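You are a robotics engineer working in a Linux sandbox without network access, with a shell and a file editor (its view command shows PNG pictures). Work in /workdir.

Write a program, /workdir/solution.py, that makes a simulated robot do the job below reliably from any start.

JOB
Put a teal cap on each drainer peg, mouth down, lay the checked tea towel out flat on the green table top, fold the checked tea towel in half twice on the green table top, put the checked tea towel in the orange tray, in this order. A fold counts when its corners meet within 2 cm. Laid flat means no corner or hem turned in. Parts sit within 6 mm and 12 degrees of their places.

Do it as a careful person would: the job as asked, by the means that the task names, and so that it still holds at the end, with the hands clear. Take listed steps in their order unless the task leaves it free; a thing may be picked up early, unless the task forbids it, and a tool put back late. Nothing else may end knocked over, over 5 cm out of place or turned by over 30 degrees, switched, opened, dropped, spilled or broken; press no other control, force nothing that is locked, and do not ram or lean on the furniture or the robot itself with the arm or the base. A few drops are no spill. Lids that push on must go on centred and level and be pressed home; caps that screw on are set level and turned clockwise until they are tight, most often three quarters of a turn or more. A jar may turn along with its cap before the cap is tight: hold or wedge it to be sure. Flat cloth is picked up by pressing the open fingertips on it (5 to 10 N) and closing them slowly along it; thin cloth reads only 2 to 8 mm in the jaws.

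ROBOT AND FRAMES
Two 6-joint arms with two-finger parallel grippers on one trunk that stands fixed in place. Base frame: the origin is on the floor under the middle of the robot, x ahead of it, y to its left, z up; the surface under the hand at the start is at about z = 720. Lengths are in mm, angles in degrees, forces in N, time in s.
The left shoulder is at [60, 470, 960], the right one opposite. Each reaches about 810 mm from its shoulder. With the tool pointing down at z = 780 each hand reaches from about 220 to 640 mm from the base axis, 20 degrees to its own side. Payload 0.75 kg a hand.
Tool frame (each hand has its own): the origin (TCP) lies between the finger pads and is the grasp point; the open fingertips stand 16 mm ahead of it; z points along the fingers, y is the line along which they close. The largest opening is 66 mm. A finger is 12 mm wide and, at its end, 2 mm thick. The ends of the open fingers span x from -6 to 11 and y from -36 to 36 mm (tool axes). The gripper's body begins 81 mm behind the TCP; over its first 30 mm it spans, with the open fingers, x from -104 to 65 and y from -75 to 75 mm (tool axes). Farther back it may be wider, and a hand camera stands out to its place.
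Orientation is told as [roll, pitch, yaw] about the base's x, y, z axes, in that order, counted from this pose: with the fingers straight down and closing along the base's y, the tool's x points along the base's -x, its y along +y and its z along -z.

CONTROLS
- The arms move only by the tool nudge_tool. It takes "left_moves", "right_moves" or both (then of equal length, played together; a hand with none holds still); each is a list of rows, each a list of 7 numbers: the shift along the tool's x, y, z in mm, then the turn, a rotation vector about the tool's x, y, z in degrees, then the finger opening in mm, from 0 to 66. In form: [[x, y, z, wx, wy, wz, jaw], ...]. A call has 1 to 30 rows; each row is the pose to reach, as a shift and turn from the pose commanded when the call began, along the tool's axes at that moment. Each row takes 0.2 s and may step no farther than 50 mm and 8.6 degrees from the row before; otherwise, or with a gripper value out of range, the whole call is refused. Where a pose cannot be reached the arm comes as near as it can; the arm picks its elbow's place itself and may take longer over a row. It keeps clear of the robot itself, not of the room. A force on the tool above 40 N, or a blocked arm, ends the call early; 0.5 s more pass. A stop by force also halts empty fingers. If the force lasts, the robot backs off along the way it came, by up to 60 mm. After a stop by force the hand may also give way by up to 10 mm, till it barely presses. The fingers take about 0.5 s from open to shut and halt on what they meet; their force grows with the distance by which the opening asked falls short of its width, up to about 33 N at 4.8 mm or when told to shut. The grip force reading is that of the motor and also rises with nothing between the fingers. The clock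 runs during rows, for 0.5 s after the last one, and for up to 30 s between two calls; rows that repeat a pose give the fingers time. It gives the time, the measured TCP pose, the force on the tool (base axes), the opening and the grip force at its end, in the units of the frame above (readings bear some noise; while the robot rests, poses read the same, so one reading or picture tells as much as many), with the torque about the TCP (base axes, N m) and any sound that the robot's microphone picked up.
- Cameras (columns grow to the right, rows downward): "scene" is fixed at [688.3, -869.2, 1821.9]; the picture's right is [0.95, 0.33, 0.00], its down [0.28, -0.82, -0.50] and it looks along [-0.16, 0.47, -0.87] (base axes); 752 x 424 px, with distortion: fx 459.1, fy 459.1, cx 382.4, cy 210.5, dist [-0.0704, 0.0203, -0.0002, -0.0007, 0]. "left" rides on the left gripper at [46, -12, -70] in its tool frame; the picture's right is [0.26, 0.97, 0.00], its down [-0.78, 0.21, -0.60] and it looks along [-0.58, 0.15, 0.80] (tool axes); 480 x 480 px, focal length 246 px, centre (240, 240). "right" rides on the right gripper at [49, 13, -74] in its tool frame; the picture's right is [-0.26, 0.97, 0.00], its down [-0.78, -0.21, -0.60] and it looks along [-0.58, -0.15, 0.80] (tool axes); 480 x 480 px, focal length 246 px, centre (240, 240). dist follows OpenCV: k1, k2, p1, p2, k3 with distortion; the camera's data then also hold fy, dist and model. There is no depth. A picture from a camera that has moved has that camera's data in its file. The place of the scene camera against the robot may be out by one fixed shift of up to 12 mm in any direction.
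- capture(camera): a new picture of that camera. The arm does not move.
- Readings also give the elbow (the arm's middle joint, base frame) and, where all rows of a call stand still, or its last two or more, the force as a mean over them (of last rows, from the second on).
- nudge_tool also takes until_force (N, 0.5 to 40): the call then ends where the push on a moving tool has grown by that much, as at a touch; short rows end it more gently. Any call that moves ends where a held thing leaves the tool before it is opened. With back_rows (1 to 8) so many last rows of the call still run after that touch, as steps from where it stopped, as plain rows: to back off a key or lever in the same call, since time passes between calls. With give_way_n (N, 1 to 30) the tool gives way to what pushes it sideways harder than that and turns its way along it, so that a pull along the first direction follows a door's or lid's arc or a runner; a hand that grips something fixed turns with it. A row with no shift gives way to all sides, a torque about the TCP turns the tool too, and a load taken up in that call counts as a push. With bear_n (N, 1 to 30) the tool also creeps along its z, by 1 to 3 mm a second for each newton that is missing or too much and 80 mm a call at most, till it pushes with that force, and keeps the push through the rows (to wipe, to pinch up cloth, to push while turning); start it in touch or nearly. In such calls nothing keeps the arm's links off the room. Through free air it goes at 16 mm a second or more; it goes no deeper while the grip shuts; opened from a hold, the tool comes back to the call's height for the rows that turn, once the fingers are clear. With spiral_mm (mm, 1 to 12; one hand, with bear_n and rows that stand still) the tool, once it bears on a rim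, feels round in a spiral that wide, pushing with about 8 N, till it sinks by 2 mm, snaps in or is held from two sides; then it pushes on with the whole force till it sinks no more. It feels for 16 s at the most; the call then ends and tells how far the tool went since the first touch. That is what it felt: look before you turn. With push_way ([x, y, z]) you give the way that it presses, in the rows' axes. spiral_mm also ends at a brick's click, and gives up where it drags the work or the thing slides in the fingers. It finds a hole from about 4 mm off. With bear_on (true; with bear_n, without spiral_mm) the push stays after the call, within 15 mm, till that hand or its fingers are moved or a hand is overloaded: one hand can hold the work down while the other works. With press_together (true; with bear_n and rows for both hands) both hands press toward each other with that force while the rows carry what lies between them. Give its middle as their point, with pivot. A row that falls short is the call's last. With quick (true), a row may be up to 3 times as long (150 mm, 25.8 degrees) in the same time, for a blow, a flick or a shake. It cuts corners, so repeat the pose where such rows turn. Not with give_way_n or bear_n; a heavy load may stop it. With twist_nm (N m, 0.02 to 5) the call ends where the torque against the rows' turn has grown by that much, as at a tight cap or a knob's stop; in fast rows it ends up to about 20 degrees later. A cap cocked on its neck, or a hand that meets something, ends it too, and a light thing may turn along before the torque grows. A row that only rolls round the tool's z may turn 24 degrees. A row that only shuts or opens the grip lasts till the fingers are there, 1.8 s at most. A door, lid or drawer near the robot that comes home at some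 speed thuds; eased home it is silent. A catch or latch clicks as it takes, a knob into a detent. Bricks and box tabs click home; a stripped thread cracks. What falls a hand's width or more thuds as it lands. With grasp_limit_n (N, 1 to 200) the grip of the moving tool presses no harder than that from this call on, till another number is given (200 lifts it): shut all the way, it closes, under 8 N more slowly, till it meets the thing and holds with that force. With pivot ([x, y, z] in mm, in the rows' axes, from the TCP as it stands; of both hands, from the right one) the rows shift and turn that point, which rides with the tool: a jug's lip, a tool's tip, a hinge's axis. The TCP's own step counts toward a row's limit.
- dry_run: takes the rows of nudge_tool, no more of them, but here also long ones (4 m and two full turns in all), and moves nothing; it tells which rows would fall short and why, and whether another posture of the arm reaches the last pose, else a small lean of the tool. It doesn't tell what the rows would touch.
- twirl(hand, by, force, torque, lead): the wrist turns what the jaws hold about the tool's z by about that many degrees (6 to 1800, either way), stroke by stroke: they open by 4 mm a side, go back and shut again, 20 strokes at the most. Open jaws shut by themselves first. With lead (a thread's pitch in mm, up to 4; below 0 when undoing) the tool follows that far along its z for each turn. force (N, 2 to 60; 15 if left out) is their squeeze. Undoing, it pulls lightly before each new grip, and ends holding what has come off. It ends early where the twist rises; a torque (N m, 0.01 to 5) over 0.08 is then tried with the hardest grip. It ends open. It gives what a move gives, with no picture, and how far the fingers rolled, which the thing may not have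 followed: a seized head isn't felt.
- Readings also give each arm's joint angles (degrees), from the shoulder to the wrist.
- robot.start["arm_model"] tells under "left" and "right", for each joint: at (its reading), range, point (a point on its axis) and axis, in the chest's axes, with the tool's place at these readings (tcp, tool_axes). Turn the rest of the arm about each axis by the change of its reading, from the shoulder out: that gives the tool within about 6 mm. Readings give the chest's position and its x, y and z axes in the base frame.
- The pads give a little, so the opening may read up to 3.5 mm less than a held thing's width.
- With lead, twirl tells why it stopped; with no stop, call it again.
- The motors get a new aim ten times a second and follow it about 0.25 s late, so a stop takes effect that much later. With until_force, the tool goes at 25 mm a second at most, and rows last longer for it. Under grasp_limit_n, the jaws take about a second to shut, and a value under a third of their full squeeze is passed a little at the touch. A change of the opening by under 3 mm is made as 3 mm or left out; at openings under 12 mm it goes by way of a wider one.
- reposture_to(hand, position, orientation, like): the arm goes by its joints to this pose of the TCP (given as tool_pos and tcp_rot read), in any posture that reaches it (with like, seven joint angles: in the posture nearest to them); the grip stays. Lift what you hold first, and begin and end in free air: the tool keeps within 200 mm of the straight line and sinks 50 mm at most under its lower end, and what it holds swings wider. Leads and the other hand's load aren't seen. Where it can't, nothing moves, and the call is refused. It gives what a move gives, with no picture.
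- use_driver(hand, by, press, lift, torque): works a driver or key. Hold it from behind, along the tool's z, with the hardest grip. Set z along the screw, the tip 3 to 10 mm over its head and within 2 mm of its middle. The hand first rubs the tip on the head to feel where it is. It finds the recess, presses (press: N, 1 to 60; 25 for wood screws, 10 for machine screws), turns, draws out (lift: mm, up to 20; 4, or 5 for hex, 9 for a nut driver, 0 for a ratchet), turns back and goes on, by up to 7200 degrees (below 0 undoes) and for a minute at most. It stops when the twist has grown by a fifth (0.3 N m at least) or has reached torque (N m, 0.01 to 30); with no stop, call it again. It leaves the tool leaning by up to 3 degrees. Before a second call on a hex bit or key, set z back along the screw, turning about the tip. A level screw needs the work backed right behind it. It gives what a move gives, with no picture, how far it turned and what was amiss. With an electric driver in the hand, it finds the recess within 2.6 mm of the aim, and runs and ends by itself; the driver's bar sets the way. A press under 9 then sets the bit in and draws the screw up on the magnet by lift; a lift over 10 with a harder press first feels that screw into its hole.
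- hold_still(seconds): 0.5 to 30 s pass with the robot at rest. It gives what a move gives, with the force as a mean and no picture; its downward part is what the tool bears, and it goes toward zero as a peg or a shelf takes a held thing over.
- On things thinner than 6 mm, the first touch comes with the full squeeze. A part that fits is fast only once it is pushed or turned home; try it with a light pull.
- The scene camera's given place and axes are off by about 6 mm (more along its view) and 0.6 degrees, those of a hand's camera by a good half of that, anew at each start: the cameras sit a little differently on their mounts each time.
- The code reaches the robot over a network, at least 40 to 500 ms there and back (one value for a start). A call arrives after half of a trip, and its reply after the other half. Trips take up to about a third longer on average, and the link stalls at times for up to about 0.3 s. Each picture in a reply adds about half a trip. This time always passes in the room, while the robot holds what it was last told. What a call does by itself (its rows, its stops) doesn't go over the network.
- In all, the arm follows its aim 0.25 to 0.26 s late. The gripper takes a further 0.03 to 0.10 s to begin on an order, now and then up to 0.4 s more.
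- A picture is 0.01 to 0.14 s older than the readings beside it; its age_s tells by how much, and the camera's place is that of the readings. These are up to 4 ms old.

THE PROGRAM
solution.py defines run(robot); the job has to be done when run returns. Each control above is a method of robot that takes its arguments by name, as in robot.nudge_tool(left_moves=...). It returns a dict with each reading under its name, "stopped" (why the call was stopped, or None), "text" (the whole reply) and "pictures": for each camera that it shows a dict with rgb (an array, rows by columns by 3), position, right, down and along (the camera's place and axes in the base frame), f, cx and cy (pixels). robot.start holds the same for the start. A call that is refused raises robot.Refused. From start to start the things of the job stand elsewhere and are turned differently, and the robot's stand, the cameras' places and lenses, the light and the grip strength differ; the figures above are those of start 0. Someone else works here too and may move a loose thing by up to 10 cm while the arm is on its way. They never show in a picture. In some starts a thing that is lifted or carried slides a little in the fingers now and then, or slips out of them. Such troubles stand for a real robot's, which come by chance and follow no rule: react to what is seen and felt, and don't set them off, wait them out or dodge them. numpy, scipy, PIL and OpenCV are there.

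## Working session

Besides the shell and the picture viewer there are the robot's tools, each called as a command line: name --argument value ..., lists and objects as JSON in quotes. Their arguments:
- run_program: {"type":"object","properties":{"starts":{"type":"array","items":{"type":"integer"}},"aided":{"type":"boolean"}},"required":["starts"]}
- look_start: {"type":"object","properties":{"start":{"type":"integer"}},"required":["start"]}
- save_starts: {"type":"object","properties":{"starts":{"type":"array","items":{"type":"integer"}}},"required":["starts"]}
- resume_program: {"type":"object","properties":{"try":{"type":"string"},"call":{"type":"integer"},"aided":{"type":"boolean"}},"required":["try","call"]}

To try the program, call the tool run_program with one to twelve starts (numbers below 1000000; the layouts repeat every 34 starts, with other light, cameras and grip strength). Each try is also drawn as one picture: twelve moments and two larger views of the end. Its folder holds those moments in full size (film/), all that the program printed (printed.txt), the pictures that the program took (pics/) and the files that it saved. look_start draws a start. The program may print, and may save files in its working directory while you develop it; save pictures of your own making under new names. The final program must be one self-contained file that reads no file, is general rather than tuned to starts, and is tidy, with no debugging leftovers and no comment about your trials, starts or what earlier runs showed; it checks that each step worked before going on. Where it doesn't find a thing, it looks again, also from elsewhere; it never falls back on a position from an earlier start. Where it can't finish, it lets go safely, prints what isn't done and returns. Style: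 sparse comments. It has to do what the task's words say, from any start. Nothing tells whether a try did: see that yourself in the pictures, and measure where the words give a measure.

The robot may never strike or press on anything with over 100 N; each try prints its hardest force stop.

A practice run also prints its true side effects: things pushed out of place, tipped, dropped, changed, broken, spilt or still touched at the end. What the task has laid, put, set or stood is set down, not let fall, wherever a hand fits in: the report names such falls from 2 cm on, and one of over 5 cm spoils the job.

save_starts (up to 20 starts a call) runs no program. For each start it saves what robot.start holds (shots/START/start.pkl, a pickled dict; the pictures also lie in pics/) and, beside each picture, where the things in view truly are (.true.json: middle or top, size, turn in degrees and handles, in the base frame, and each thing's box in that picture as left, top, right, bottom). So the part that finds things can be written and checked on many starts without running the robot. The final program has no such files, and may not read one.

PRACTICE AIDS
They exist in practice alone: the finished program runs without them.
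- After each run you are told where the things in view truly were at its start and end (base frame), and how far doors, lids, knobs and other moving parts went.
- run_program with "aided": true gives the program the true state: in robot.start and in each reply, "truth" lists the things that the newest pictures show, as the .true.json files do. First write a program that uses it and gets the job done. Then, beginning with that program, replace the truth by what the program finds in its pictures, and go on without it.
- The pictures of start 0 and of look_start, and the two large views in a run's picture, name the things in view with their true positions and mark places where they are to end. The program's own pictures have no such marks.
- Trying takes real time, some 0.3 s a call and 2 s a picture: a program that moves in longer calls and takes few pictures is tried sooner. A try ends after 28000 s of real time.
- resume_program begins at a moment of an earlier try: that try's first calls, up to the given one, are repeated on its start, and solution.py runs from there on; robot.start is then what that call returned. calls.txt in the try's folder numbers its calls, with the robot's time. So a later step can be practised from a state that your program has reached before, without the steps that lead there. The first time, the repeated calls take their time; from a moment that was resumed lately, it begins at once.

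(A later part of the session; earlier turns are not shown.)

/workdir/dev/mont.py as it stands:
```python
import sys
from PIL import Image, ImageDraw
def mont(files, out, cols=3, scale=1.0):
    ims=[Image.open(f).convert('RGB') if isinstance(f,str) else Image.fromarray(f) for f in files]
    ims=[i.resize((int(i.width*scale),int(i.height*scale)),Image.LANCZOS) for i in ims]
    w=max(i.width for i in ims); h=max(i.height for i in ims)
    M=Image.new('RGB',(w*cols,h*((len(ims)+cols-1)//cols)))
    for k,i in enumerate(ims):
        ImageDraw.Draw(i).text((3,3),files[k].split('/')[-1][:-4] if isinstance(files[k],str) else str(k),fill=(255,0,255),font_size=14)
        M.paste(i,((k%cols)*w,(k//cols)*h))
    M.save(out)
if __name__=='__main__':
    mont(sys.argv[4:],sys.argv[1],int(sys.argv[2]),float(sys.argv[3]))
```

```bash
cd /workdir; cat dev/cloth.py
```

```text
# ---------------------------------------------------------------- towel

TOWEL = np.array([463., 316.])
STRIP = TOWEL * [1, .5]
CLOTH_Z = 722.
NEAREST = 278.


class Cloth:
    """The towel's footprint on the table."""

    def __init__(self, views, rig, z=CLOTH_Z):
        self.plan = plan = Plan(rig.outline(), 10, 1.5)
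        verdicts = plan.vote(views, lambda v: np.where(v.pale, 1., -1. * (v.green | v.wood | v.orange)), z)
        checks = plan.vote(views, lambda v: v.blue * 2. - 1, z) > 0
        self.known = (verdicts != 0) & (depth_inside(plan.points, rig.outline()) > 0)
        self.known &= depth_inside(plan.points, rectangle(rig.board, BOARD_SIZE)) < -4
        pale = morph(self.known & (verdicts > 0), cv2.MORPH_OPEN, 1)
        patches = [blob for blob in blobs(pale, 200) if checks[blob].mean() > .03]
        self.mask = np.zeros_like(pale)
        if patches:
            gaps = distance_transform_edt(~patches[0]) * plan.step
            self.mask = binary_fill_holes(np.any([blob for blob in patches if gaps[blob].min() < 90], 0))
        self.bare = self.known & (verdicts < 0) & ~self.mask
        self.points = plan.points[self.mask]
        self.area = len(self.points) * plan.step ** 2

    def fit(self, size):
        return self.plan.fit(self.mask * 1. - self.bare, size)

    def change(self, earlier):
        lost = self.bare & morph(earlier.mask, cv2.MORPH_ERODE, 5)
        return lost.sum() * self.plan.step ** 2

    def corners(self, angle):
        """The outermost points along the diagonals, in the order of rectangle(); NaN where one is not in plain view."""
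        found = []
        for diagonal in rectangle(np.array([0, 0, angle]), (2, 2)):
            reach = self.points @ unit(diagonal)
            corner = self.points[reach > reach.max() - 1.5].mean(0)
            around = norm(self.plan.points - corner) < 9
            found.append(corner if self.known[around].mean() > .85 else [np.nan] * 2)
        return np.array(found)


class Towel:
    def __init__(self, hands, rig):
        self.hands, self.rig = hands, rig
        self.near = rig.outline()[:, 0].min()
        self.beside = rectangle(rig.board, BOARD_SIZE)[:, 1].max()
        self.middle = None

    def glance(self, z=CLOTH_Z):
        return Cloth([self.rig.look(name) for name in ('scene', *SIDES)], self.rig, z)

    def inspect(self, enough=lambda cloth: True):
        """Looks at the towel with both hands, from more places until the footprint is good enough."""
        views = []
        if self.middle is None:
            cloth = Cloth([self.rig.look('scene')], self.rig)
            self.middle = cloth.points.mean(0) if cloth.area else self.rig.table[:2] + [-100, 350]
        for back, apart, z, yaw in ((60, 140, 900, 0), (0, 210, 930, 40), (110, 170, 1000, -30)):
            x, y = np.clip(self.middle[0] - back, 320, 480), np.clip(self.middle[1], -40, 400)
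            spots = {'left': [x, y + apart, z], 'right': [x, min(y - apart, -60), z]}
            self.hands.follow({s: [self.hands[s].eased(pose(spots[s], yaw * k, -10))] for s, k in zip(SIDES, (-1, 1))},
                              40, {s: 66 for s in SIDES})
            views += [self.rig.look(name) for name in ('scene', *SIDES)]
            cloth = Cloth(views, self.rig)
            if cloth.area > 5000:
                self.middle = cloth.points.mean(0)
                if enough(cloth):
                    return cloth
        if cloth.area < 5000:
            raise Trouble('the towel is not in sight')
        return cloth

    def approach(self, cloth, goals, opening):
        """Brings the hands just over their goals; backs off if the towel no longer lies as it did."""
        self.hands.follow({s: [shifted(T, 80 * UP), shifted(T, 28 * UP)] for s, T in goals.items()},
                          jaws={s: opening for s in goals})
        if self.glance().change(cloth) < 1200:
            self.hands.follow({s: [shifted(T, 10 * UP)] for s, T in goals.items()}, 8, settle=1.5 if opening else 4)
            return True
        self.hands.rise(goals, 70)
        return False

    def glide(self, cloth, paths):
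        """Slides the towel under the closed fingertips."""
        starts = {s: path[0] for s, path in paths.items()}
        if self.approach(cloth, starts, 0):
            self.hands.press(starts, 4)
            self.hands.drag(paths, 4)
            self.hands.rise(paths, 70)

    def swivel(self, cloth, place, goal, spot, early=0.):
        """Turns and shifts the towel to the goal with two fingertips that draw it taut between them."""
        t = np.linspace(0, 1, 30)[:, None]
        angles = place[2] + t[:, 0] * (goal[2] - place[2])
        u, centres = heading(angles).T, place[:2] + t * (1 + early * (1 - t)) * (goal[:2] - place[:2])
        paths = {}
        for side, k in zip(SIDES, (1, -1)):
            tracks = [centres + k * (1 + .02 * t) * (along * u + spot[1] * across(u)) for along in np.arange(spot[0], 20, -5)]
            tracks = [p for p in tracks if p[:, 0].min() > NEAREST and norm(p - self.hands[side].shoulder[:2]).max() < 720]
            if not tracks:
                raise Trouble('the towel is out of reach')
            paths[side] = [self.hands[side].eased(pose(at_height(p, CLOTH_Z), angle - angles.mean()))
                           for p, angle in zip(tracks[0], angles)]
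        self.glide(cloth, paths)
        self.middle = goal[:2]

    def smooth(self, cloth, corners, i, slack):
        """Draws the side from corner i to the next one out to its length."""
        way = unit(corners[(i + 1) % 4] - corners[i])
        ends = [(corners[i], -way), (corners[(i + 1) % 4], way)]
        if i % 2:
            jobs = dict(zip(SIDES, sorted(ends, key=lambda end: -end[0][1])))
        else:
            jobs = {'left' if i else 'right': max(ends, key=lambda end: end[0][0])}
        paths = {}
        for side, (corner, outward) in jobs.items():
            spots = corner + 25 * across(way) + np.linspace(-30, slack / len(jobs) - 24, 8)[:, None] * outward
            paths[side] = [self.hands[side].eased(pose(at_height(p, CLOTH_Z))) for p in spots]
        self.glide(cloth, paths)

    def lay_flat(self):
        goal = np.array([self.near + 200, self.beside + 325, 90])
        for _ in range(8):
            cloth = self.inspect()
            place = cloth.fit(TOWEL)
            place[2] = wrap(place[2] - 50, 180) + 50
            if place[2] < 15 and (place[:2] - 135 * heading(place[2]) - 100 * heading(place[2] + 90))[0] < NEAREST:
                self.swivel(cloth, place, goal + [15, 25, place[2] - 50], (170, 115), .5)
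                continue
            if abs(place[2] - 90) > 15 or norm(place[:2] - goal[:2]) > 40:
                self.swivel(cloth, place, goal, (170, 100 if place[2] < 90 else -100), .8)
                continue
            cloth, corners = self.outline(TOWEL, cloth)
            slack = np.tile(TOWEL[::-1], 2) - norm(np.roll(corners, -1, 0) - corners)
            if slack.max() < 20:
                return
            self.smooth(cloth, corners, slack.argmax(), slack.max())
        raise Trouble('the towel does not come to lie flat')

    def grip(self, side, spot, yaw, lean=0., z=CLOTH_Z):
        T = pose(at_height(spot, z), yaw, lean)
        return self.hands[side].eased(T, T[:3, 1])

    def pinch(self, grips, force):
        for _ in range(3):
            self.hands.press(grips, force)
            rows = int(max(self.hands[s].width for s in grips) / 5) + 1
            if not self.hands.set_jaws({s: 0 for s in grips}, rows, free=False, grasp_limit_n=200)['stopped']:
                break
            for side in grips:
                self.hands[side].jaw = min(self.hands[side].width, 66)
        for side in grips:
            self.hands[side].jaw = 0
        return self.holding(grips)

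    def holding(self, sides):
        return all(self.hands[s].width > 1 for s in sides)

    def unpinch(self, grips, opening):
        """Spreads the gathered cloth again and lifts the hands off it."""
        self.hands.press(grips, 4)
        self.hands.set_jaws({s: opening for s in grips}, 8, free=False)
        self.hands.rise(grips, 70)

    def lift(self, grips, height):
        self.hands.follow({s: [self.hands[s].eased(shifted(T, h * UP)) for h in np.linspace(40, height, 4)]
                           for s, T in grips.items()}, 15)

    def drape(self, holds, end, way, slope, opening, floor=TABLE_Z):
        """Lowers the hanging cloth while moving along the way, so that it trails and lies down with its fold at the end."""
        def at(side, back, height, tilt):
            offset, yaw, lean = holds[side]
            R = turn(at_height(across(way), 0) * tilt) @ pose([0, 0, 0], yaw, lean)[:3, :3]
            return self.hands[side].eased(frame(at_height(end + offset - back * way, floor + height), R))

        tilt = slope[-1][2]
        self.hands.follow({s: [at(s, *slope[0])] for s in holds}, 20)
        self.hands.follow({s: [at(s, *spot) for spot in slope[1:]] for s in holds}, 15)
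        jaws = [*np.linspace(0, opening, 9)[1:], opening]
        paths = {s: [at(s, -w / 2, 14 + w / 2 * np.sin(np.radians(tilt)), tilt) for w in jaws] for s in holds}
        self.hands.send({s: self.hands[s].aims(self.hands[s].joint_path(p)) for s, p in paths.items()},
                        {s: jaws for s in holds})
        self.hands.follow({s: [at(s, -opening / 2 - 10, 80, tilt / 2)] for s in holds}, 15)
        self.middle = end - way * slope[0][0] * .4

    def outline(self, size, cloth=None):
        """The footprint and its corners: near right, far right, far left, near left."""
        def plain(cloth):
            return np.isfinite(cloth.corners(wrap(cloth.fit(size)[2], 90))).all()

        if cloth is None or not plain(cloth):
            cloth = self.inspect(plain)
        place = cloth.fit(size)
        angle = wrap(place[2], 90)
        fitted = rectangle([*place[:2], angle], size if abs(place[2]) < 45 else size[::-1])
        corners = cloth.corners(angle)
        return cloth, np.where(np.isfinite(corners), corners, fitted)

    def fold_lengthwise(self):
        """Pinches both ends of the long middle line, lifts, and lays the two hanging halves down together."""
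        for _ in range(4):
            cloth, corners = self.outline(TOWEL)
            v = heading(bearing((corners[2:] - corners[:2]).mean(0)) - PHI())
            centre = corners.mean(0) - 2.5 * across(v)
            half = (corners[2:] - corners[:2]).mean(0) @ v / 2 - 22
            grips = {s: self.grip(s, centre + k * half * v, bearing(v) - 90 - 90 * k) for s, k in zip(SIDES, (1, -1))}
            if not self.approach(cloth, grips, 44):
                continue
            if not self.pinch(grips, 7):
                self.unpinch(grips, 44)
                continue
            self.lift(grips, 190)
            holds = {s: (np.array([0, k * (half + 1.5)]), -90 * k, 0) for s, k in zip(SIDES, (1, -1))}
            self.drape(holds, np.array([self.near + 160, self.beside + 325]), heading(180),
                       [(205, 190, 0), (185, 145, 0), (115, 105, 0), (20, 35, 25), (0, 14, 25)], 44)
            return
        raise Trouble('the towel cannot be pinched')

    def fold_across(self):
        goal = np.array([self.near + 250, 5, 18])
        for _ in range(6):
            cloth = self.inspect()
            place = cloth.fit(STRIP)
            place[2] = wrap(place[2] - 45, 180) + 45
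            if abs(place[2] - goal[2]) > 20 or norm(place[:2] - goal[:2]) > 40:
                self.swivel(cloth, place, goal, (140, 35))
                continue
            cloth, corners = self.outline(STRIP, cloth)
            u = unit(corners[1] - corners[0] + corners[2] - corners[3])
            half = (corners[2:] - corners[:2]).mean(0) @ across(u) / 2 - MARGIN2()
            face, lean = STYLE2()
            grips = {s: self.grip(s, corners.mean(0) + k * half * across(u), bearing(u) + face * k, lean, CLOTH_Z + 1)
                     for s, k in zip(SIDES, (1, -1))}
            if not self.approach(cloth, grips, OPEN2()):
                continue
            if not self.pinch(grips, FORCE2()):
                self.unpinch(grips, OPEN2())
                continue
            self.lift(grips, 255)
            holds = {s: (np.array([0, k * (half + 1)]), face * k, lean) for s, k in zip(SIDES, (1, -1))}
            self.drape(holds, np.array([330., 0.]), heading(180), 215, 25, 44)
            return
        raise Trouble('the folded towel cannot be pinched')

    def put_in_tray(self):
        self.outline(TOWEL / 2); return
        for _ in range(4):
            cloth, corners = self.outline(TOWEL / 2)
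            u = unit(corners[1] - corners[0] + corners[2] - corners[3])
            spot = corners[:2].mean(0) + 20 * across(u)
            grips = {'right': self.grip('right', spot, bearing(u), 0, CLOTH_Z + 2)}
            self.hands.park('left')
            if not self.approach(cloth, grips, 60):
                continue
            if not self.pinch(grips, 7):
                self.unpinch(grips, 60)
                continue
            self.hands.move('right', shifted(grips['right'], 286 * UP), 15)
            way = heading(wrap(self.rig.tray[2] + 90, 180) - 90)
            self.drape({'right': (np.zeros(2), bearing(way) + 90, 0)}, self.rig.tray[:2] + 80 * way, way, 215, 15, 30, clear=75)
            self.hands.move('right', pose([*self.rig.tray[:2] - [120, 0], 930], 0, -5), 40, 66)
            self.rig.look('right')
            return
        raise Trouble('the folded towel cannot be pinched')
```

```bash
cd /workdir; cat dev/x2.py dev/traces.py dev/main.py dev/variants.txt
```

```text
VARIANTS = eval(open('/workdir/dev/variants.txt').read())
V = dict(w=(56, 56), f=(15, 15), b=(20, 20), lean=-5, tilt=10, stretch=1, off=-3, rel=44, tray='rim'); V.update(VARIANTS.get(START, {}))
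SHOTS = []
def shot(rig, cam, at=None, r=90, say=None):
    v = rig.look(cam); im = v.rgb
    if at is not None:
        u, w = v.project(np.array(at, float)).astype(int); im = cv2.copyMakeBorder(im, 200, 200, 200, 200, 0)[w + 200 - r:w + 200 + r, u + 200 - r:u + 200 + r]
    SHOTS.append(cv2.resize(np.clip(im * (85 / v.felt_bright), 0, 255).astype(np.uint8), (240, 240), interpolation=cv2.INTER_CUBIC if at is not None else cv2.INTER_AREA))
    save('strip', np.hstack(SHOTS))
    if say: log('   ', say, truth_line('towel'))
def top_shot(cloth, c):
    SHOTS.append(ortho(cloth.views, c - 160, c + 159.9, 320 / 240)[:240, :240]); save('strip', np.hstack(SHOTS))
def watched_drape(self, *a, **k):
    H = self.hands; f = H.follow
    def follow(paths, step=30., *r, **kk):
        n = len(next(iter(paths.values())))
        for part in ([slice(0, 2), slice(2, n)] if n > 2 else [slice(0, n)]):
            f({s: p[part] for s, p in paths.items()}, step, *r, **kk)
            if step == 20 or (n > 2 and part.start == 0):
                tip = np.mean([H[s].tip()[:3, 3] for s in paths], 0); shot(self.rig, 'scene', [*tip[:2], 840], say='hang' if step == 20 else None)
    H.follow = follow
    try: self.drape(*a, **k)
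    finally: del H.follow
def press2(H, grips, forces):
    aims = {}
    for (side, goal), force in zip(grips.items(), forces):
        arm = H[side]; aims[side] = arm.aims(arm.joint_path([blend(arm.tip(), goal, t) for t in (.3, .6, .85, 1)]))
        aims[side] += [aims[side][-1] + t * arm.strain(aims[side][-1], -force * UP) for t in (.4, .8, 1, 1)]
    H.send(aims, free=False)
def fold_across(self):
    H = self.hands; log('VARIANT', VARIANTS.get(START))
    goal = np.array([self.near + 242, self.beside + 232, 15])
    for _ in range(4):
        cloth = self.inspect(); place = cloth.fit(STRIP); place[2] = wrap(place[2] - 45, 180) + 45
        if abs(place[2] - goal[2]) < 15 and norm(place[:2] - goal[:2]) < 30: break
        self.swivel(cloth, place, goal, (130, 40))
    cloth, corners = self.outline(STRIP, cloth)
    u = unit(corners[1] - corners[0] + corners[2] - corners[3])
    half = (corners[2:] - corners[:2]).mean(0) @ across(u) / 2 - np.array(V['b'])
    grips = {s: self.grip(s, corners.mean(0) + V['off'] * u + k * h * across(u), bearing(u) + 90 * k, V['lean'], CLOTH_Z + 1) for s, k, h in zip(SIDES, (1, -1), half)}
    H.follow({s: [shifted(T, 80 * UP), shifted(T, 28 * UP)] for s, T in grips.items()}, jaws=dict(zip(SIDES, V['w'])))
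    H.follow({s: [shifted(T, 10 * UP)] for s, T in grips.items()}, 8, settle=1.5)
    for _ in range(3):
        press2(H, grips, V['f']); pressed = [ri(H[s].tip()[:3, 3] - grips[s][:3, 3]) + [round(H[s].force[2])] for s in SIDES]
        if not H.set_jaws({s: 0 for s in grips}, int(max(H[s].width for s in grips) / 5) + 1, free=False, grasp_limit_n=200)['stopped']: break
        for s in SIDES: H[s].jaw = min(H[s].width, 66)
    for s in SIDES: H[s].jaw = 0
    log('    closed', [H[s].width for s in SIDES], pressed, 'lean', [ri(np.degrees(np.arccos(-grips[s][2, 2]))) for s in SIDES])
    shot(self.rig, 'right', say='shut')
    grips = {s: shifted(T, at_height(k * V['stretch'] * across(u), 0)) for (s, T), k in zip(grips.items(), (1, -1))}
    self.lift(grips, 255)
    holds = {s: (np.array([0, k * (h + V['stretch'])]), 90 * k, V['lean']) for s, k, h in zip(SIDES, (1, -1), half)}
    t = V['tilt']
    watched_drape(self, holds, np.array([345., 0.]), heading(180), V.get('slope', [(270, 255, 30), (250, 210, 30), (180, 170, 25), (20, 35, t), (0, 14, t)]), V['rel'])
def put_in_tray(self):
    H = self.hands
    cloth, corners = self.outline(TOWEL / 2); top_shot(cloth, np.array([450., 0]))
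    u = unit(corners[3] - corners[0])
    spot = corners[[0, 3]].mean(0) - 20 * across(u)
    grips = {'right': self.grip('right', spot, bearing(u), 0, CLOTH_Z + 2)}
    H.park('left')
    self.approach(cloth, grips, 60); self.pinch(grips, 7)
    self.lift(grips, 250); shot(self.rig, 'scene', [*spot, 850], say='lifted')
    way = heading(wrap(self.rig.tray[2] + 90, 180) - 90)
    slope = {'rim': [(290, 240, 0), (190, 215, 0), (110, 150, 10), (30, 45, 20), (0, 14, 20)],
             'in': [(230, 275, 0), (215, 210, 0), (160, 170, 10), (20, 35, 20), (0, 14, 20)]}[V['tray']]
    watched_drape(self, {'right': (np.zeros(2), bearing(way) + 90, 0)}, self.rig.tray[:2] + 92 * way, way, slope, 30, TRAY_Z + 2)
    H.move('right', pose([*self.rig.tray[:2] - [120, 0], 930], 0, -5), 40, 66)
    shot(self.rig, 'right')
Towel.fold_across = fold_across; Towel.put_in_tray = put_in_tray
trace(Rig, 'locate_tray', lambda s, a, r: fmt(s.tray - s.table))
trace(Caps, 'take_stock', lambda s, a, r: (r[0], len(r[1]), truth_line('caps')) if len(r[0]) in (0, ) or len(r[0]) != len(r[1]) else None)
trace(Caps, 'pick', lambda s, a, r: None if r else (r, s.arm.width, truth_line('caps')))
def show_held(s, a, r):
    c = min((t for t in SPY[0].truth or [] if 'bottle' in t['name']), key=lambda t: norm(t['centre'] - s.arm.tip()[:3, 3]), default=None)
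    s.heldlog = getattr(s, 'heldlog', []) + [(round(r[0, 3], 1), c and c['tilt'])]
    return None
trace(Caps, 'held', show_held)
def show_put(s, a, r):
    h, s.heldlog = getattr(s, 'heldlog', []), []
    return None if len(h) == 1 and abs(h[0][0]) < 3 and (h[0][1] or 0) < 3 and s.arm.width > 40 else str(h).replace('np.float64', '')
trace(Caps, 'put', show_put)
trace(Towel, 'inspect', snap_cloth)
trace(Cloth, 'change', lambda s, a, r: r if r > 100 else None)
trace(Towel, 'pinch', lambda s, a, r: [(s.hands[k].width, s.hands.pressed[k]) for k, T in a[0].items()])
old_follow = Hands.follow
def new_follow(self, paths, step=30., jaws=None, settle=0.):
    n0 = SPY[0].n; old_follow(self, paths, step, jaws, settle)
    if step <= 8 and list(paths) == ['right'] and norm(self['right'].tip()[:2, 3] - self['right'].goal[:2, 3]) > 3:
        a = self['right']; log('      f', SPY[0].n, 'calls', SPY[0].n - n0, 'z', ri(a.goal[2, 3]), 'miss', fmt(a.tip()[:3, 3] - a.goal[:3, 3]), 'Fz', a.force[2])
Hands.follow = new_follow

FIRST = 1
def PHI(): return 1.1
def FORCE2(): return 15
def OPEN2(): return 56
def MARGIN2(): return 20
def STYLE2(): return (90, -15) if START % 2 else (-90, 30)
trace(Towel, 'smooth', lambda s, a, r: (int(a[2]), ri(a[3])))
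old_press = Hands.press
def new_press(self, goals, force):
    r = old_press(self, goals, force); self.pressed = {s: ri(self[s].tip()[:3, 3] - T[:3, 3]) + [round(self[s].force[2])] for s, T in goals.items()}; return r
Hands.press = new_press


# ---------------------------------------------------------------- the job

def steps(hands, rig):
    towel = Towel(hands, rig)
    return [('put the caps on the pegs', Caps(hands, rig).run),
            ('lay the towel flat', towel.lay_flat),
            ('fold the towel once', towel.fold_lengthwise),
            ('fold the towel again', towel.fold_across),
            ('put the towel in the tray', towel.put_in_tray)]


def run(robot):
    hands = Hands(robot)
    rig = Rig(robot, hands)
    rig.survey()
    for name, step in steps(hands, rig):
        step()
    hands.park(*SIDES)
{1:dict(stretch=3), 2:dict(stretch=3,tray='in'), 3:dict(w=(44,44),stretch=3), 5:dict(w=(44,44),stretch=3,tray='in'),
 6:dict(w=(44,56),f=(7,15),b=(12,20)), 7:dict(w=(44,56),f=(7,15),b=(12,20),tray='in'),
 8:dict(w=(50,50),f=(10,12),b=(10,10)), 10:dict(w=(50,50),f=(10,12),b=(10,10),tray='in'),
 11:dict(b=(35,28),stretch=2), 15:dict(b=(35,28),stretch=2,tray='in'), 20:dict(w=(66,66),f=(12,12),stretch=2), 27:dict(w=(66,66),f=(12,12),stretch=2,tray='in')}
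```

```bash
cd /workdir; sed -n 368,425p dev/core.py; cat dev/dbg.py dev/dbg2.py
```

```text
               [-29, 5, -60], [-29, 50, -60], [-25, 0, -75]]


class View:
    """One picture, with its camera's pose and its colours sorted."""

    def __init__(self, name, picture, arm=None):
        self.name, self.arm = name, arm
        self.rgb = picture['rgb']
        axes = np.c_[picture['right'], picture['down'], picture['along']]
        self.given = frame(picture['position'], Rotation.from_matrix(axes).as_matrix())
        self.T = self.given
        self.given_f = self.f = np.array([picture['f'], picture.get('fy', picture['f'])], float)
        self.centre = np.array([picture['cx'], picture['cy']]) - .5
        self.dist = np.array(picture.get('dist', np.zeros(5)), float)
        self.hidden = np.zeros(self.rgb.shape[:2], bool)
        if arm:
            self.q, self.width = arm.q.copy(), arm.width
        self.smooth = cv2.GaussianBlur(self.rgb.astype(np.float32), (0, 0), 1.)
        self.sort_colours()

    def sort_colours(self):
        r, g, b = np.moveaxis(np.log(self.smooth + 4), -1, 0)
        self.verdant, self.cool = 2 * g - r - b, b - r
        self.bright = self.smooth.max(2)
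        felt = (self.verdant > .5) & (np.abs(self.cool - .15) < .4) & (self.bright > 30)
        self.felt_bright = 80.
        if felt.sum() > 4000:
            self.cool = self.cool - np.median(self.cool[felt]) + .17
            self.felt_bright = np.median(self.bright[felt])
        self.green = (self.verdant > .4) & (np.abs(self.cool - .13) < .33) & (self.bright > 15)
        self.teal = (self.verdant > .55) & (self.cool > .5) & (self.bright > 25)
        self.orange = (self.cool < -1.) & (self.verdant < .5) & (self.bright > 40)
        self.wood = (self.cool < -.3) & (self.cool > -1.05) & (np.abs(self.verdant - .2) < .25) & (self.bright > 40)
        self.pale = (self.cool > -.45) & (np.abs(self.verdant) < .27) & (self.bright > .5 * self.felt_bright)
        self.blue = (self.cool > .22) & (self.verdant < .25) & (self.bright > .6 * self.felt_bright)

    def project(self, points, T=None, f=None):
        T = self.T if T is None else T
        local = (np.asarray(points, float) - T[:3, 3]) @ T[:3, :3]
        flat = local[..., :2] / np.maximum(local[..., 2:], 1.)
        if self.dist.any():
            k1, k2, p1, p2, k3 = self.dist
            x, y = flat[..., 0], flat[..., 1]
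            r2 = np.minimum(x * x + y * y, 2.)
            tangential = np.stack([2 * p1 * x * y + p2 * (r2 + 2 * x * x), p1 * (r2 + 2 * y * y) + 2 * p2 * x * y], -1)
            flat = flat * (1 + r2 * (k1 + r2 * (k2 + r2 * k3)))[..., None] + tangential
        return flat * (self.f if f is None else f) + self.centre

    def rays(self, uv):
        flat = (np.asarray(uv, float) - self.centre) / self.f
        if self.dist.any():
            flat = cv2.undistortPoints(flat.reshape(-1, 1, 2), np.eye(3), self.dist).reshape(flat.shape)
        return at_height(flat, 1.) @ self.T[:3, :3].T

    def ground(self, uv, z=TABLE_Z):
        rays = self.rays(uv)
        return (self.T[:3, 3] + rays * ((z - self.T[2, 3]) / np.minimum(rays[..., 2:], -1e-3)))[..., :2]


# ---- development only
import os, pickle, time, sys, traceback
np.set_printoptions(precision=1, suppress=True, linewidth=200)
import re
START = int(re.search(r'start(\d+)', os.getcwd()).group(1)) if 'start' in os.getcwd() else -1
FIRST = 0
def log(*a):
    with open('log.txt', 'a') as f: print(*a, file=f)
def load_rec(p):
    f = open(p, 'rb'); R = []
    while True:
        try: R.append(pickle.load(f))
        except EOFError: return R
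class Spy:
    def __init__(s, robot):
        s.r = robot; s.start = robot.start; s.Refused = robot.Refused; s.n = 0; s.t = 0; s.old = []; s.jump = None; s.stage = FIRST
        if type(robot).__name__ == 'Fake':
            s.old = robot.old; s.start = s.old[0][2]
        elif 'arm_model' not in robot.start or robot.start.get('time_s', 0) > 0:
            base, s.stage = [l.split() for l in open('/workdir/dev/resume.txt') if l.split()[0].endswith('start%d' % START)][-1]
            s.old = load_rec('/workdir/runs/%s/rec.pkl' % base)[:20]; s.start = s.old[0][2]; s.jump = robot.start
        s.truth = s.start.get('truth')
        s.rec = open('rec.pkl', 'wb'); pickle.dump(('start', {}, s.start), s.rec)
    def __getattr__(s, name):
        def call(**kw):
            s.n += 1
            if s.n < len(s.old):
                assert s.old[s.n][0] == name and s.old[s.n][1].get('camera') == kw.get('camera'), ('replay differs', s.n, name, s.old[s.n][0])
                q = s.old[s.n][2]
                if s.n == len(s.old) - 1: log('---- live from call', s.n + 1)
            else:
                q = getattr(s.r, name)(**kw)
            if name == 'capture' and q.get('truth'): s.truth = q['truth']
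            s.t = q.get('time_s', s.t)
            if q.get('stopped') or 'short' in q['text'] or 'sound' in q['text']:
                log('   !!', s.n, name, [l[:150] for l in q['text'].split('\n') if not l.startswith(('left_', 'right_', 'chest', 'time_s')) and 'joints allow' not in l])
            pickle.dump((name, kw, q), s.rec); s.rec.flush()
            return q
        return call
    def towel(s):
        return next((t for t in s.truth or [] if 'towel' in t['name']), None)
def save(name, im):
    cv2.imwrite(name + '.jpg', np.ascontiguousarray(im[..., ::-1]), [cv2.IMWRITE_JPEG_QUALITY, 92])
def fmt(a): return np.round(np.array(a, float), 1).tolist()
class Lab:
    def __init__(s, robot):
        s.robot = Spy(robot); s.hands = Hands(s.robot); s.rig = Rig(s.robot, s.hands)
        T = {t['name']: t for t in s.robot.truth}
        s.rig.survey()
        s.off = np.r_[s.rig.board[:2] - T['draining board']['centre'][:2], 0] + [1, 0, 0]
        s.k = 0
    def corners(s):
        return np.array(s.robot.towel()['own_corners']) + s.off
    def snap(s, cam, tag=''):
        v = s.rig.look(cam); s.k += 1
        im = np.clip(v.rgb * (100 / v.felt_bright), 0, 255).astype(np.uint8)
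        save('p%02d_%s' % (s.k, tag), im); return v
    def state(s, side, tag=''):
        a = s.hands[side]; log('   ', tag, side, 'tip', fmt(a.tip()[:3, 3]), 'miss', fmt(a.tip()[:3, 3] - a.goal[:3, 3]), 'F', fmt(a.force), 'w', a.width)
def ortho(views, lo, hi, res=1., z=722.):
    xs, ys = np.arange(hi[0], lo[0], -res), np.arange(hi[1], lo[1], -res)
    P = at_height(np.stack(np.meshgrid(xs, ys, indexing='ij'), -1), z)
    out = np.zeros(P.shape, np.float32); best = np.zeros(P.shape[:2])
    for v in views:
        uv = v.project(P).astype(np.float32)
        d = P - v.T[:3, 3]
        q = v.sees(P) * v.f[0] / norm(d) * np.abs(unit(d)[..., 2]) ** 2
        im = cv2.remap(v.rgb, uv[..., 0], uv[..., 1], cv2.INTER_LINEAR) * (90 / v.felt_bright)
        out[q > best] = im[q > best]; best = np.maximum(q, best)
    return np.clip(out, 0, 255).astype(np.uint8)
def mark(im, lo, hi, res, pts, col=(255, 0, 0)):
    for p in pts:
        cv2.circle(im, (int((hi[1] - p[1]) / res), int((hi[0] - p[0]) / res)), 3, col, 1)
    return im
def guarded(f):
    def run(robot):
        try: f(robot)
        except Exception: log(' | '.join(l.strip() for l in traceback.format_exc().split('\n') if l.strip() and '^^' not in l and '~~' not in l)[-330:])
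    return run

SPY = []; LAST = 9
def ri(a): return np.round(np.array(a, float)).astype(int).tolist() if np.isfinite(np.array(a, float)).all() else str(np.round(a))
def truth_line(kind):
    s = SPY[0]
    if not s.truth: return ''
    if kind == 'caps':
        return [ri(t['centre']) + ([t['tilt']] if t.get('tilt') else []) for t in s.truth if 'bottle' in t['name']]
    t = s.towel()
    if not t: return 'no towel'
    C = np.array(t['own_corners']); d = lambda a, b: int(round(norm(C[a] - C[b])))
    P = [d(0, 3), d(1, 2), d(0, 1), d(3, 2), d(0, 2), d(1, 3)]
    if t['lies_open'] > .8: return 'flat %s top %d %s' % (ri(C.mean(0)[:2]), t['top_z'] - 720, P)
    if P[2] > 300:
        u = unit(C[1] + C[2] - C[0] - C[3])[:2]; M = np.array([u, across(u)])
        return 'strip %s %d top %d gaps %s %s len %d' % (ri(C.mean(0) - [0, 0, 720]), bearing(u), t['top_z'] - 720, ri(M @ (C[0] - C[3])[:2]), ri(M @ (C[1] - C[2])[:2]), P[2])
    return 'at %s %s open %.2f top %d max %d' % (ri(C.mean(0) - [0, 0, 720]), ri(C - C.mean(0)), t['lies_open'], t['top_z'] - 720, max(P))
def trace(cls, name, show=lambda s, a, r: ''):
    f = getattr(cls, name)
    def g(self, *a, **k):
        r = f(self, *a, **k)
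        msg = show(self, a, r)
        if msg is not None: log(SPY[0].n, name, msg)
        return r
    setattr(cls, name, g)
def show_inspect(s, a, r):
    return truth_line('towel')
old_cloth = Cloth.__init__
def new_cloth(self, views, rig, *a, **k):
    old_cloth(self, views, rig, *a, **k); self.views = views
Cloth.__init__ = new_cloth
def snap_cloth(s, a, r):
    lo, hi = np.array([200., -330]), np.array([740., 480])
    if r.points[:, 1].mean() < -250: lo[1], hi[1] = -700, 110
    save('c%03d' % SPY[0].n, ortho(r.views, lo, hi, 1.4))
    return show_inspect(s, a, r)
exec(open('/workdir/dev/traces.py').read())
real_run = run
@guarded
def run(robot):
    SPY.append(Spy(robot)); real_run(SPY[0]); log('END', SPY[0].t, truth_line('towel'))

old_steps = steps
def steps(hands, rig):
    s = SPY[0]
    if s.jump:
        for a in hands.arms.values():
            a.read(s.jump); a.aim = a.q.copy(); a.jaw = min(a.width, 66); a.goal = a.tip()
    return old_steps(hands, rig)[int(s.stage):LAST]
```

```bash
cd /workdir; ls runs/027_start1; python3 - <<'E'
import cv2,glob,numpy as np
ims=[]
for s in (1,6,7,8,11,20):
    f=glob.glob(f'/workdir/runs/027_start{s}/*strip*')
    if f:
        im=cv2.imread(f[-1]); print(s,im.shape); ims.append(im)
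W=max(i.shape[1] for i in ims)
ims=[cv2.copyMakeBorder(i,0,0,0,W-i.shape[1],0) for i in ims]
cv2.imwrite('/workdir/v/m.png',np.vstack(ims))
E
```

```text
c024.jpg
c039.jpg
c052.jpg
c056.jpg
c076.jpg
c089.jpg
c101.jpg
c119.jpg
calls.txt
film
film.png
log.txt
pics
printed.txt
rec.pkl
solution.py
strip.jpg
1 (240, 1920, 3)
6 (240, 1920, 3)
7 (240, 1920, 3)
8 (240, 1920, 3)
11 (240, 1920, 3)
20 (240, 1920, 3)
```

View /workdir/v/m.png

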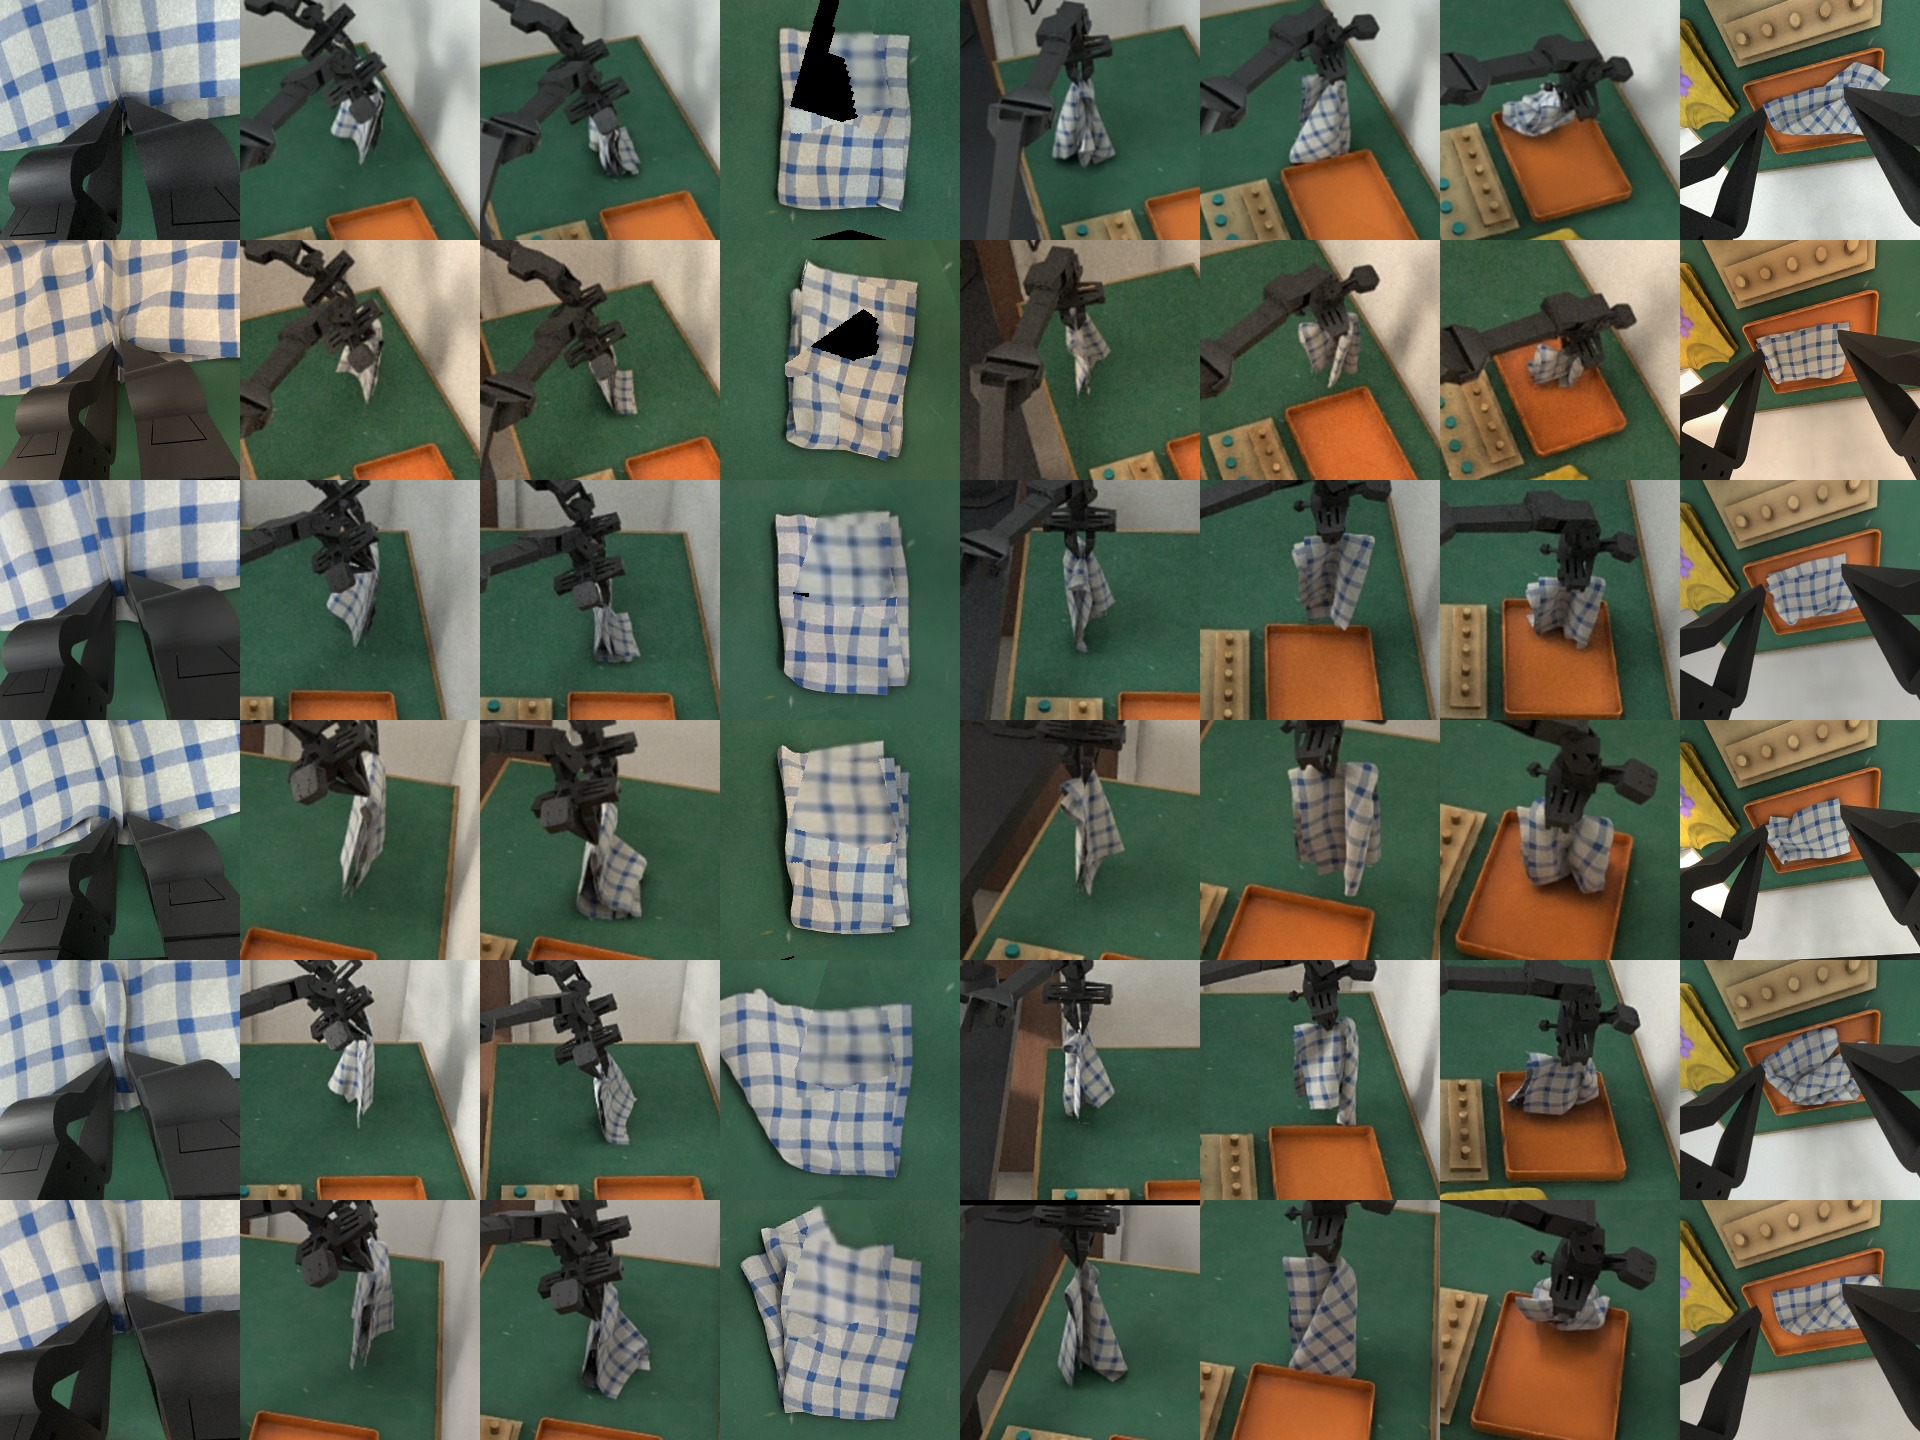

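```bash
cd /workdir; for s in 1 2 3 6 7 8 11 15 20 27; do echo == $s; grep -h "VARIANT\|closed\|shut\|hang" runs/027_start$s/log.txt | head -4 | cut -c1-170; done; python3 - <<'E'
import pickle
f=open('/workdir/runs/027_start8/rec.pkl','rb')
r=pickle.load(f)
print([t for t in r[2]['truth'] if 'towel' in t['name'] or 'tray' in t['name']])
E
nproc; free -g | head -2; pip list 2>/dev/null | head -30
```

```text
== 1
VARIANT {'stretch': 3}
    closed [2.2, 3.1] [[1, -1, -1, 15], [1, 3, 3, 16]] lean [5, 25]
    shut strip [477, -38, 2] 17 top 19 gaps [-4, -6] [-9, 21] len 419
    hang at [590, -73, 52] [[-7, 9, -10], [32, 6, 12], [-13, -9, 2], [-11, -5, -4]] open 0.07 top 274 max 48
== 2
VARIANT {'stretch': 3, 'tray': 'in'}
    closed [1.8, 10.6] [[1, -2, 1, 17], [2, 2, 6, 24]] lean [5, 27]
    shut strip [470, -30, 2] 17 top 21 gaps [-22, 13] [-26, -4] len 417
    hang at [597, -6, 26] [[23, -69, 14], [19, -75, 38], [-24, 90, -26], [-17, 53, -26]] open 0.12 top 275 max 182
== 3
VARIANT {'w': (44, 44), 'stretch': 3}
    closed [5.8, 1.9] [[1, 1, 0, 17], [2, 3, 4, 19]] lean [5, 26]
    shut strip [474, -21, 2] 19 top 18 gaps [1, -8] [-14, 18] len 421
    hang at [618, -12, 24] [[6, -74, 17], [10, -48, 29], [12, 16, -23], [-28, 104, -23]] open 0.10 top 269 max 186
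== 6
VARIANT {'w': (44, 56), 'f': (7, 15), 'b': (12, 20)}
    closed [2.3, 3.5] [[1, 0, 1, 11], [0, 2, 4, 23]] lean [11, 37]
    shut strip [522, -91, 2] 14 top 25 gaps [-10, -3] [-20, -1] len 402
    hang at [606, -84, 53] [[-4, -2, -8], [5, -8, 23], [0, 0, -9], [-1, 10, -7]] open 0.07 top 272 max 36
== 7
VARIANT {'w': (44, 56), 'f': (7, 15), 'b': (12, 20), 'tray': 'in'}
    closed [1.8, 9.3] [[0, 1, 0, 3], [0, 2, 4, 21]] lean [5, 23]
    shut strip [467, -33, 2] 14 top 20 gaps [-3, -2] [-15, 11] len 413
    hang at [613, -71, 49] [[-14, -5, -6], [15, 6, 17], [11, 8, -7], [-12, -10, -4]] open 0.08 top 272 max 39
== 8
VARIANT {'w': (50, 50), 'f': (10, 12), 'b': (10, 10)}
    closed [2.3, 9.3] [[0, 0, -1, 11], [1, 1, 6, 21]] lean [5, 33]
    shut strip [486, -26, 2] 21 top 28 gaps [-14, 0] [-11, 7] len 417
    hang at [604, -82, 43] [[-8, -14, -2], [12, 6, 10], [4, 20, -21], [-6, -12, 13]] open 0.07 top 271 max 47
== 11
VARIANT {'b': (35, 28), 'stretch': 2}
    closed [11.9, 10.8] [[1, -1, 1, 18], [0, 3, 3, 23]] lean [15, 37]
    shut strip [520, -81, 2] 17 top 26 gaps [-11, -1] [-14, -1] len 415
    hang at [602, 6, 32] [[4, -97, 14], [14, -79, 37], [-18, 103, -22], [0, 72, -30]] open 0.10 top 281 max 205
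== 15
VARIANT {'b': (35, 28), 'stretch': 2, 'tray': 'in'}
    closed [2.2, 11.1] [[1, 0, 0, 11], [0, 1, 3, 19]] lean [5, 27]
    shut strip [461, -26, 2] 16 top 24 gaps [-13, 0] [-20, -2] len 412
    hang at [584, -10, 28] [[8, -74, 14], [12, -70, 40], [-30, 120, -27], [10, 24, -27]] open 0.11 top 279 max 207
== 20
VARIANT {'w': (66, 66), 'f': (12, 12), 'stretch': 2}
    closed [3.6, 11.0] [[-1, 1, -1, 14], [2, -3, 3, 14]] lean [5, 21]
    shut strip [472, -36, 1] 16 top 22 gaps [-8, -10] [-19, -16] len 406
    hang at [624, -27, 40] [[-12, -42, 6], [10, -64, 42], [4, 47, -34], [-1, 59, -14]] open 0.08 top 283 max 136
== 27
VARIANT {'w': (66, 66), 'f': (12, 12), 'stretch': 2, 'tray': 'in'}
    closed [8.5, 10.8] [[2, -1, -1, 12], [3, -1, 2, 12]] lean [5, 24]
    shut strip [468, -32, 2] 15 top 26 gaps [-5, -3] [-13, 5] len 406
    hang at [630, 10, 40] [[-28, -63, 6], [7, -55, 28], [13, 81, -19], [7, 37, -15]] open 0.10 top 278 max 152
[{'name': 'checked tea towel', 'centre': [459.0, 216.0, 721.0], 'corners': [[666.0, 37.0, 722.0], [705.0, 351.0, 721.0], [244.0, 391.0, 721.0], [205.0, 77.0, 721.0]], 'top_z': 723.0, 'own_corners': [[205.0, 77.0, 721.0], [666.0, 37.0, 722.0], [705.0, 351.0, 721.0], [244.0, 391.0, 721.0]], 'lies_open': 1.0}, {'name': 'orange tray', 'top': [563.0, -350.0, 724.0], 'size': [218.0, 288.0], 'yaw': 0.0}, {'name': 'orange tray', 'centre': [563.0, -350.0, 735.0], 'size': [230.0, 300.0, 30.0], 'yaw': 0.0, 'tilt': 0, 'foot_top_z': [720.0, 750.0]}]
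2
               total        used        free      shared  buff/cache   available
Mem:               3           0           3           0           0           3
```

```bash
cd /workdir; cat dev/ld.py; python3 - <<'E'
import pickle,cv2,numpy as np
def load(p):
    f=open(p,'rb');R=[]
    while True:
        try:R.append(pickle.load(f))
        except EOFError:return R
ims=[]
for s in (2,11,15,20,7,8):
    R=load(f'/workdir/runs/027_start{s}/rec.pkl')
    k=[i for i,r in enumerate(R) if r[1].get('grasp_limit_n')==200]
    for i in k:
        if R[i+1][0]=='capture':
            im=R[i+1][2]['pictures']['right']['rgb']
            ims.append(cv2.resize(im[60:360,90:390,::-1],(600,600),interpolation=cv2.INTER_CUBIC)); break
cv2.imwrite('/workdir/v/m.png',np.vstack([np.hstack(ims[:3]),np.hstack(ims[3:])]))
E
```

```text
"""offline: rebuild the rig from a try's record"""
import sys, os, pickle, importlib.util, numpy as np, cv2
sys.path.insert(0, '/workdir/dev')
from mont import mont
def module(*parts):
    src = ''.join(open('/workdir/dev/' + p).read() for p in parts)
    m = type(sys)('m'); exec(compile(src, 'parts', 'exec'), m.__dict__); return m
def load_rec(p):
    f = open('/workdir/runs/%s/rec.pkl' % p, 'rb'); R = []
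    while True:
        try: R.append(pickle.load(f))
        except EOFError: return R
class Replay:
    def __init__(s, R): s.R = R; s.n = 0; s.start = R[0][2]
    def __getattr__(s, name):
        def call(**kw):
            s.n += 1; assert s.R[s.n][0] == name, (s.n, name, s.R[s.n][0]); return s.R[s.n][2]
        return call
def rig_of(m, run):
    r = Replay(load_rec(run)); H = m.Hands(r); rig = m.Rig(r, H); rig.survey(); return r, H, rig
def views_of(m, r, H, rig):
    """all later pictures: (call, view, truth)"""
    out = []
    while r.n + 1 < len(r.R):
        name, kw, q = r.R[r.n + 1]
        if name == 'capture': v = rig.look(kw['camera']); out.append((r.n, v, q.get('truth')))
        else:
            r.n += 1
            if 'left_width' in q:
                for a in H.arms.values(): a.read(q)
    return out
```

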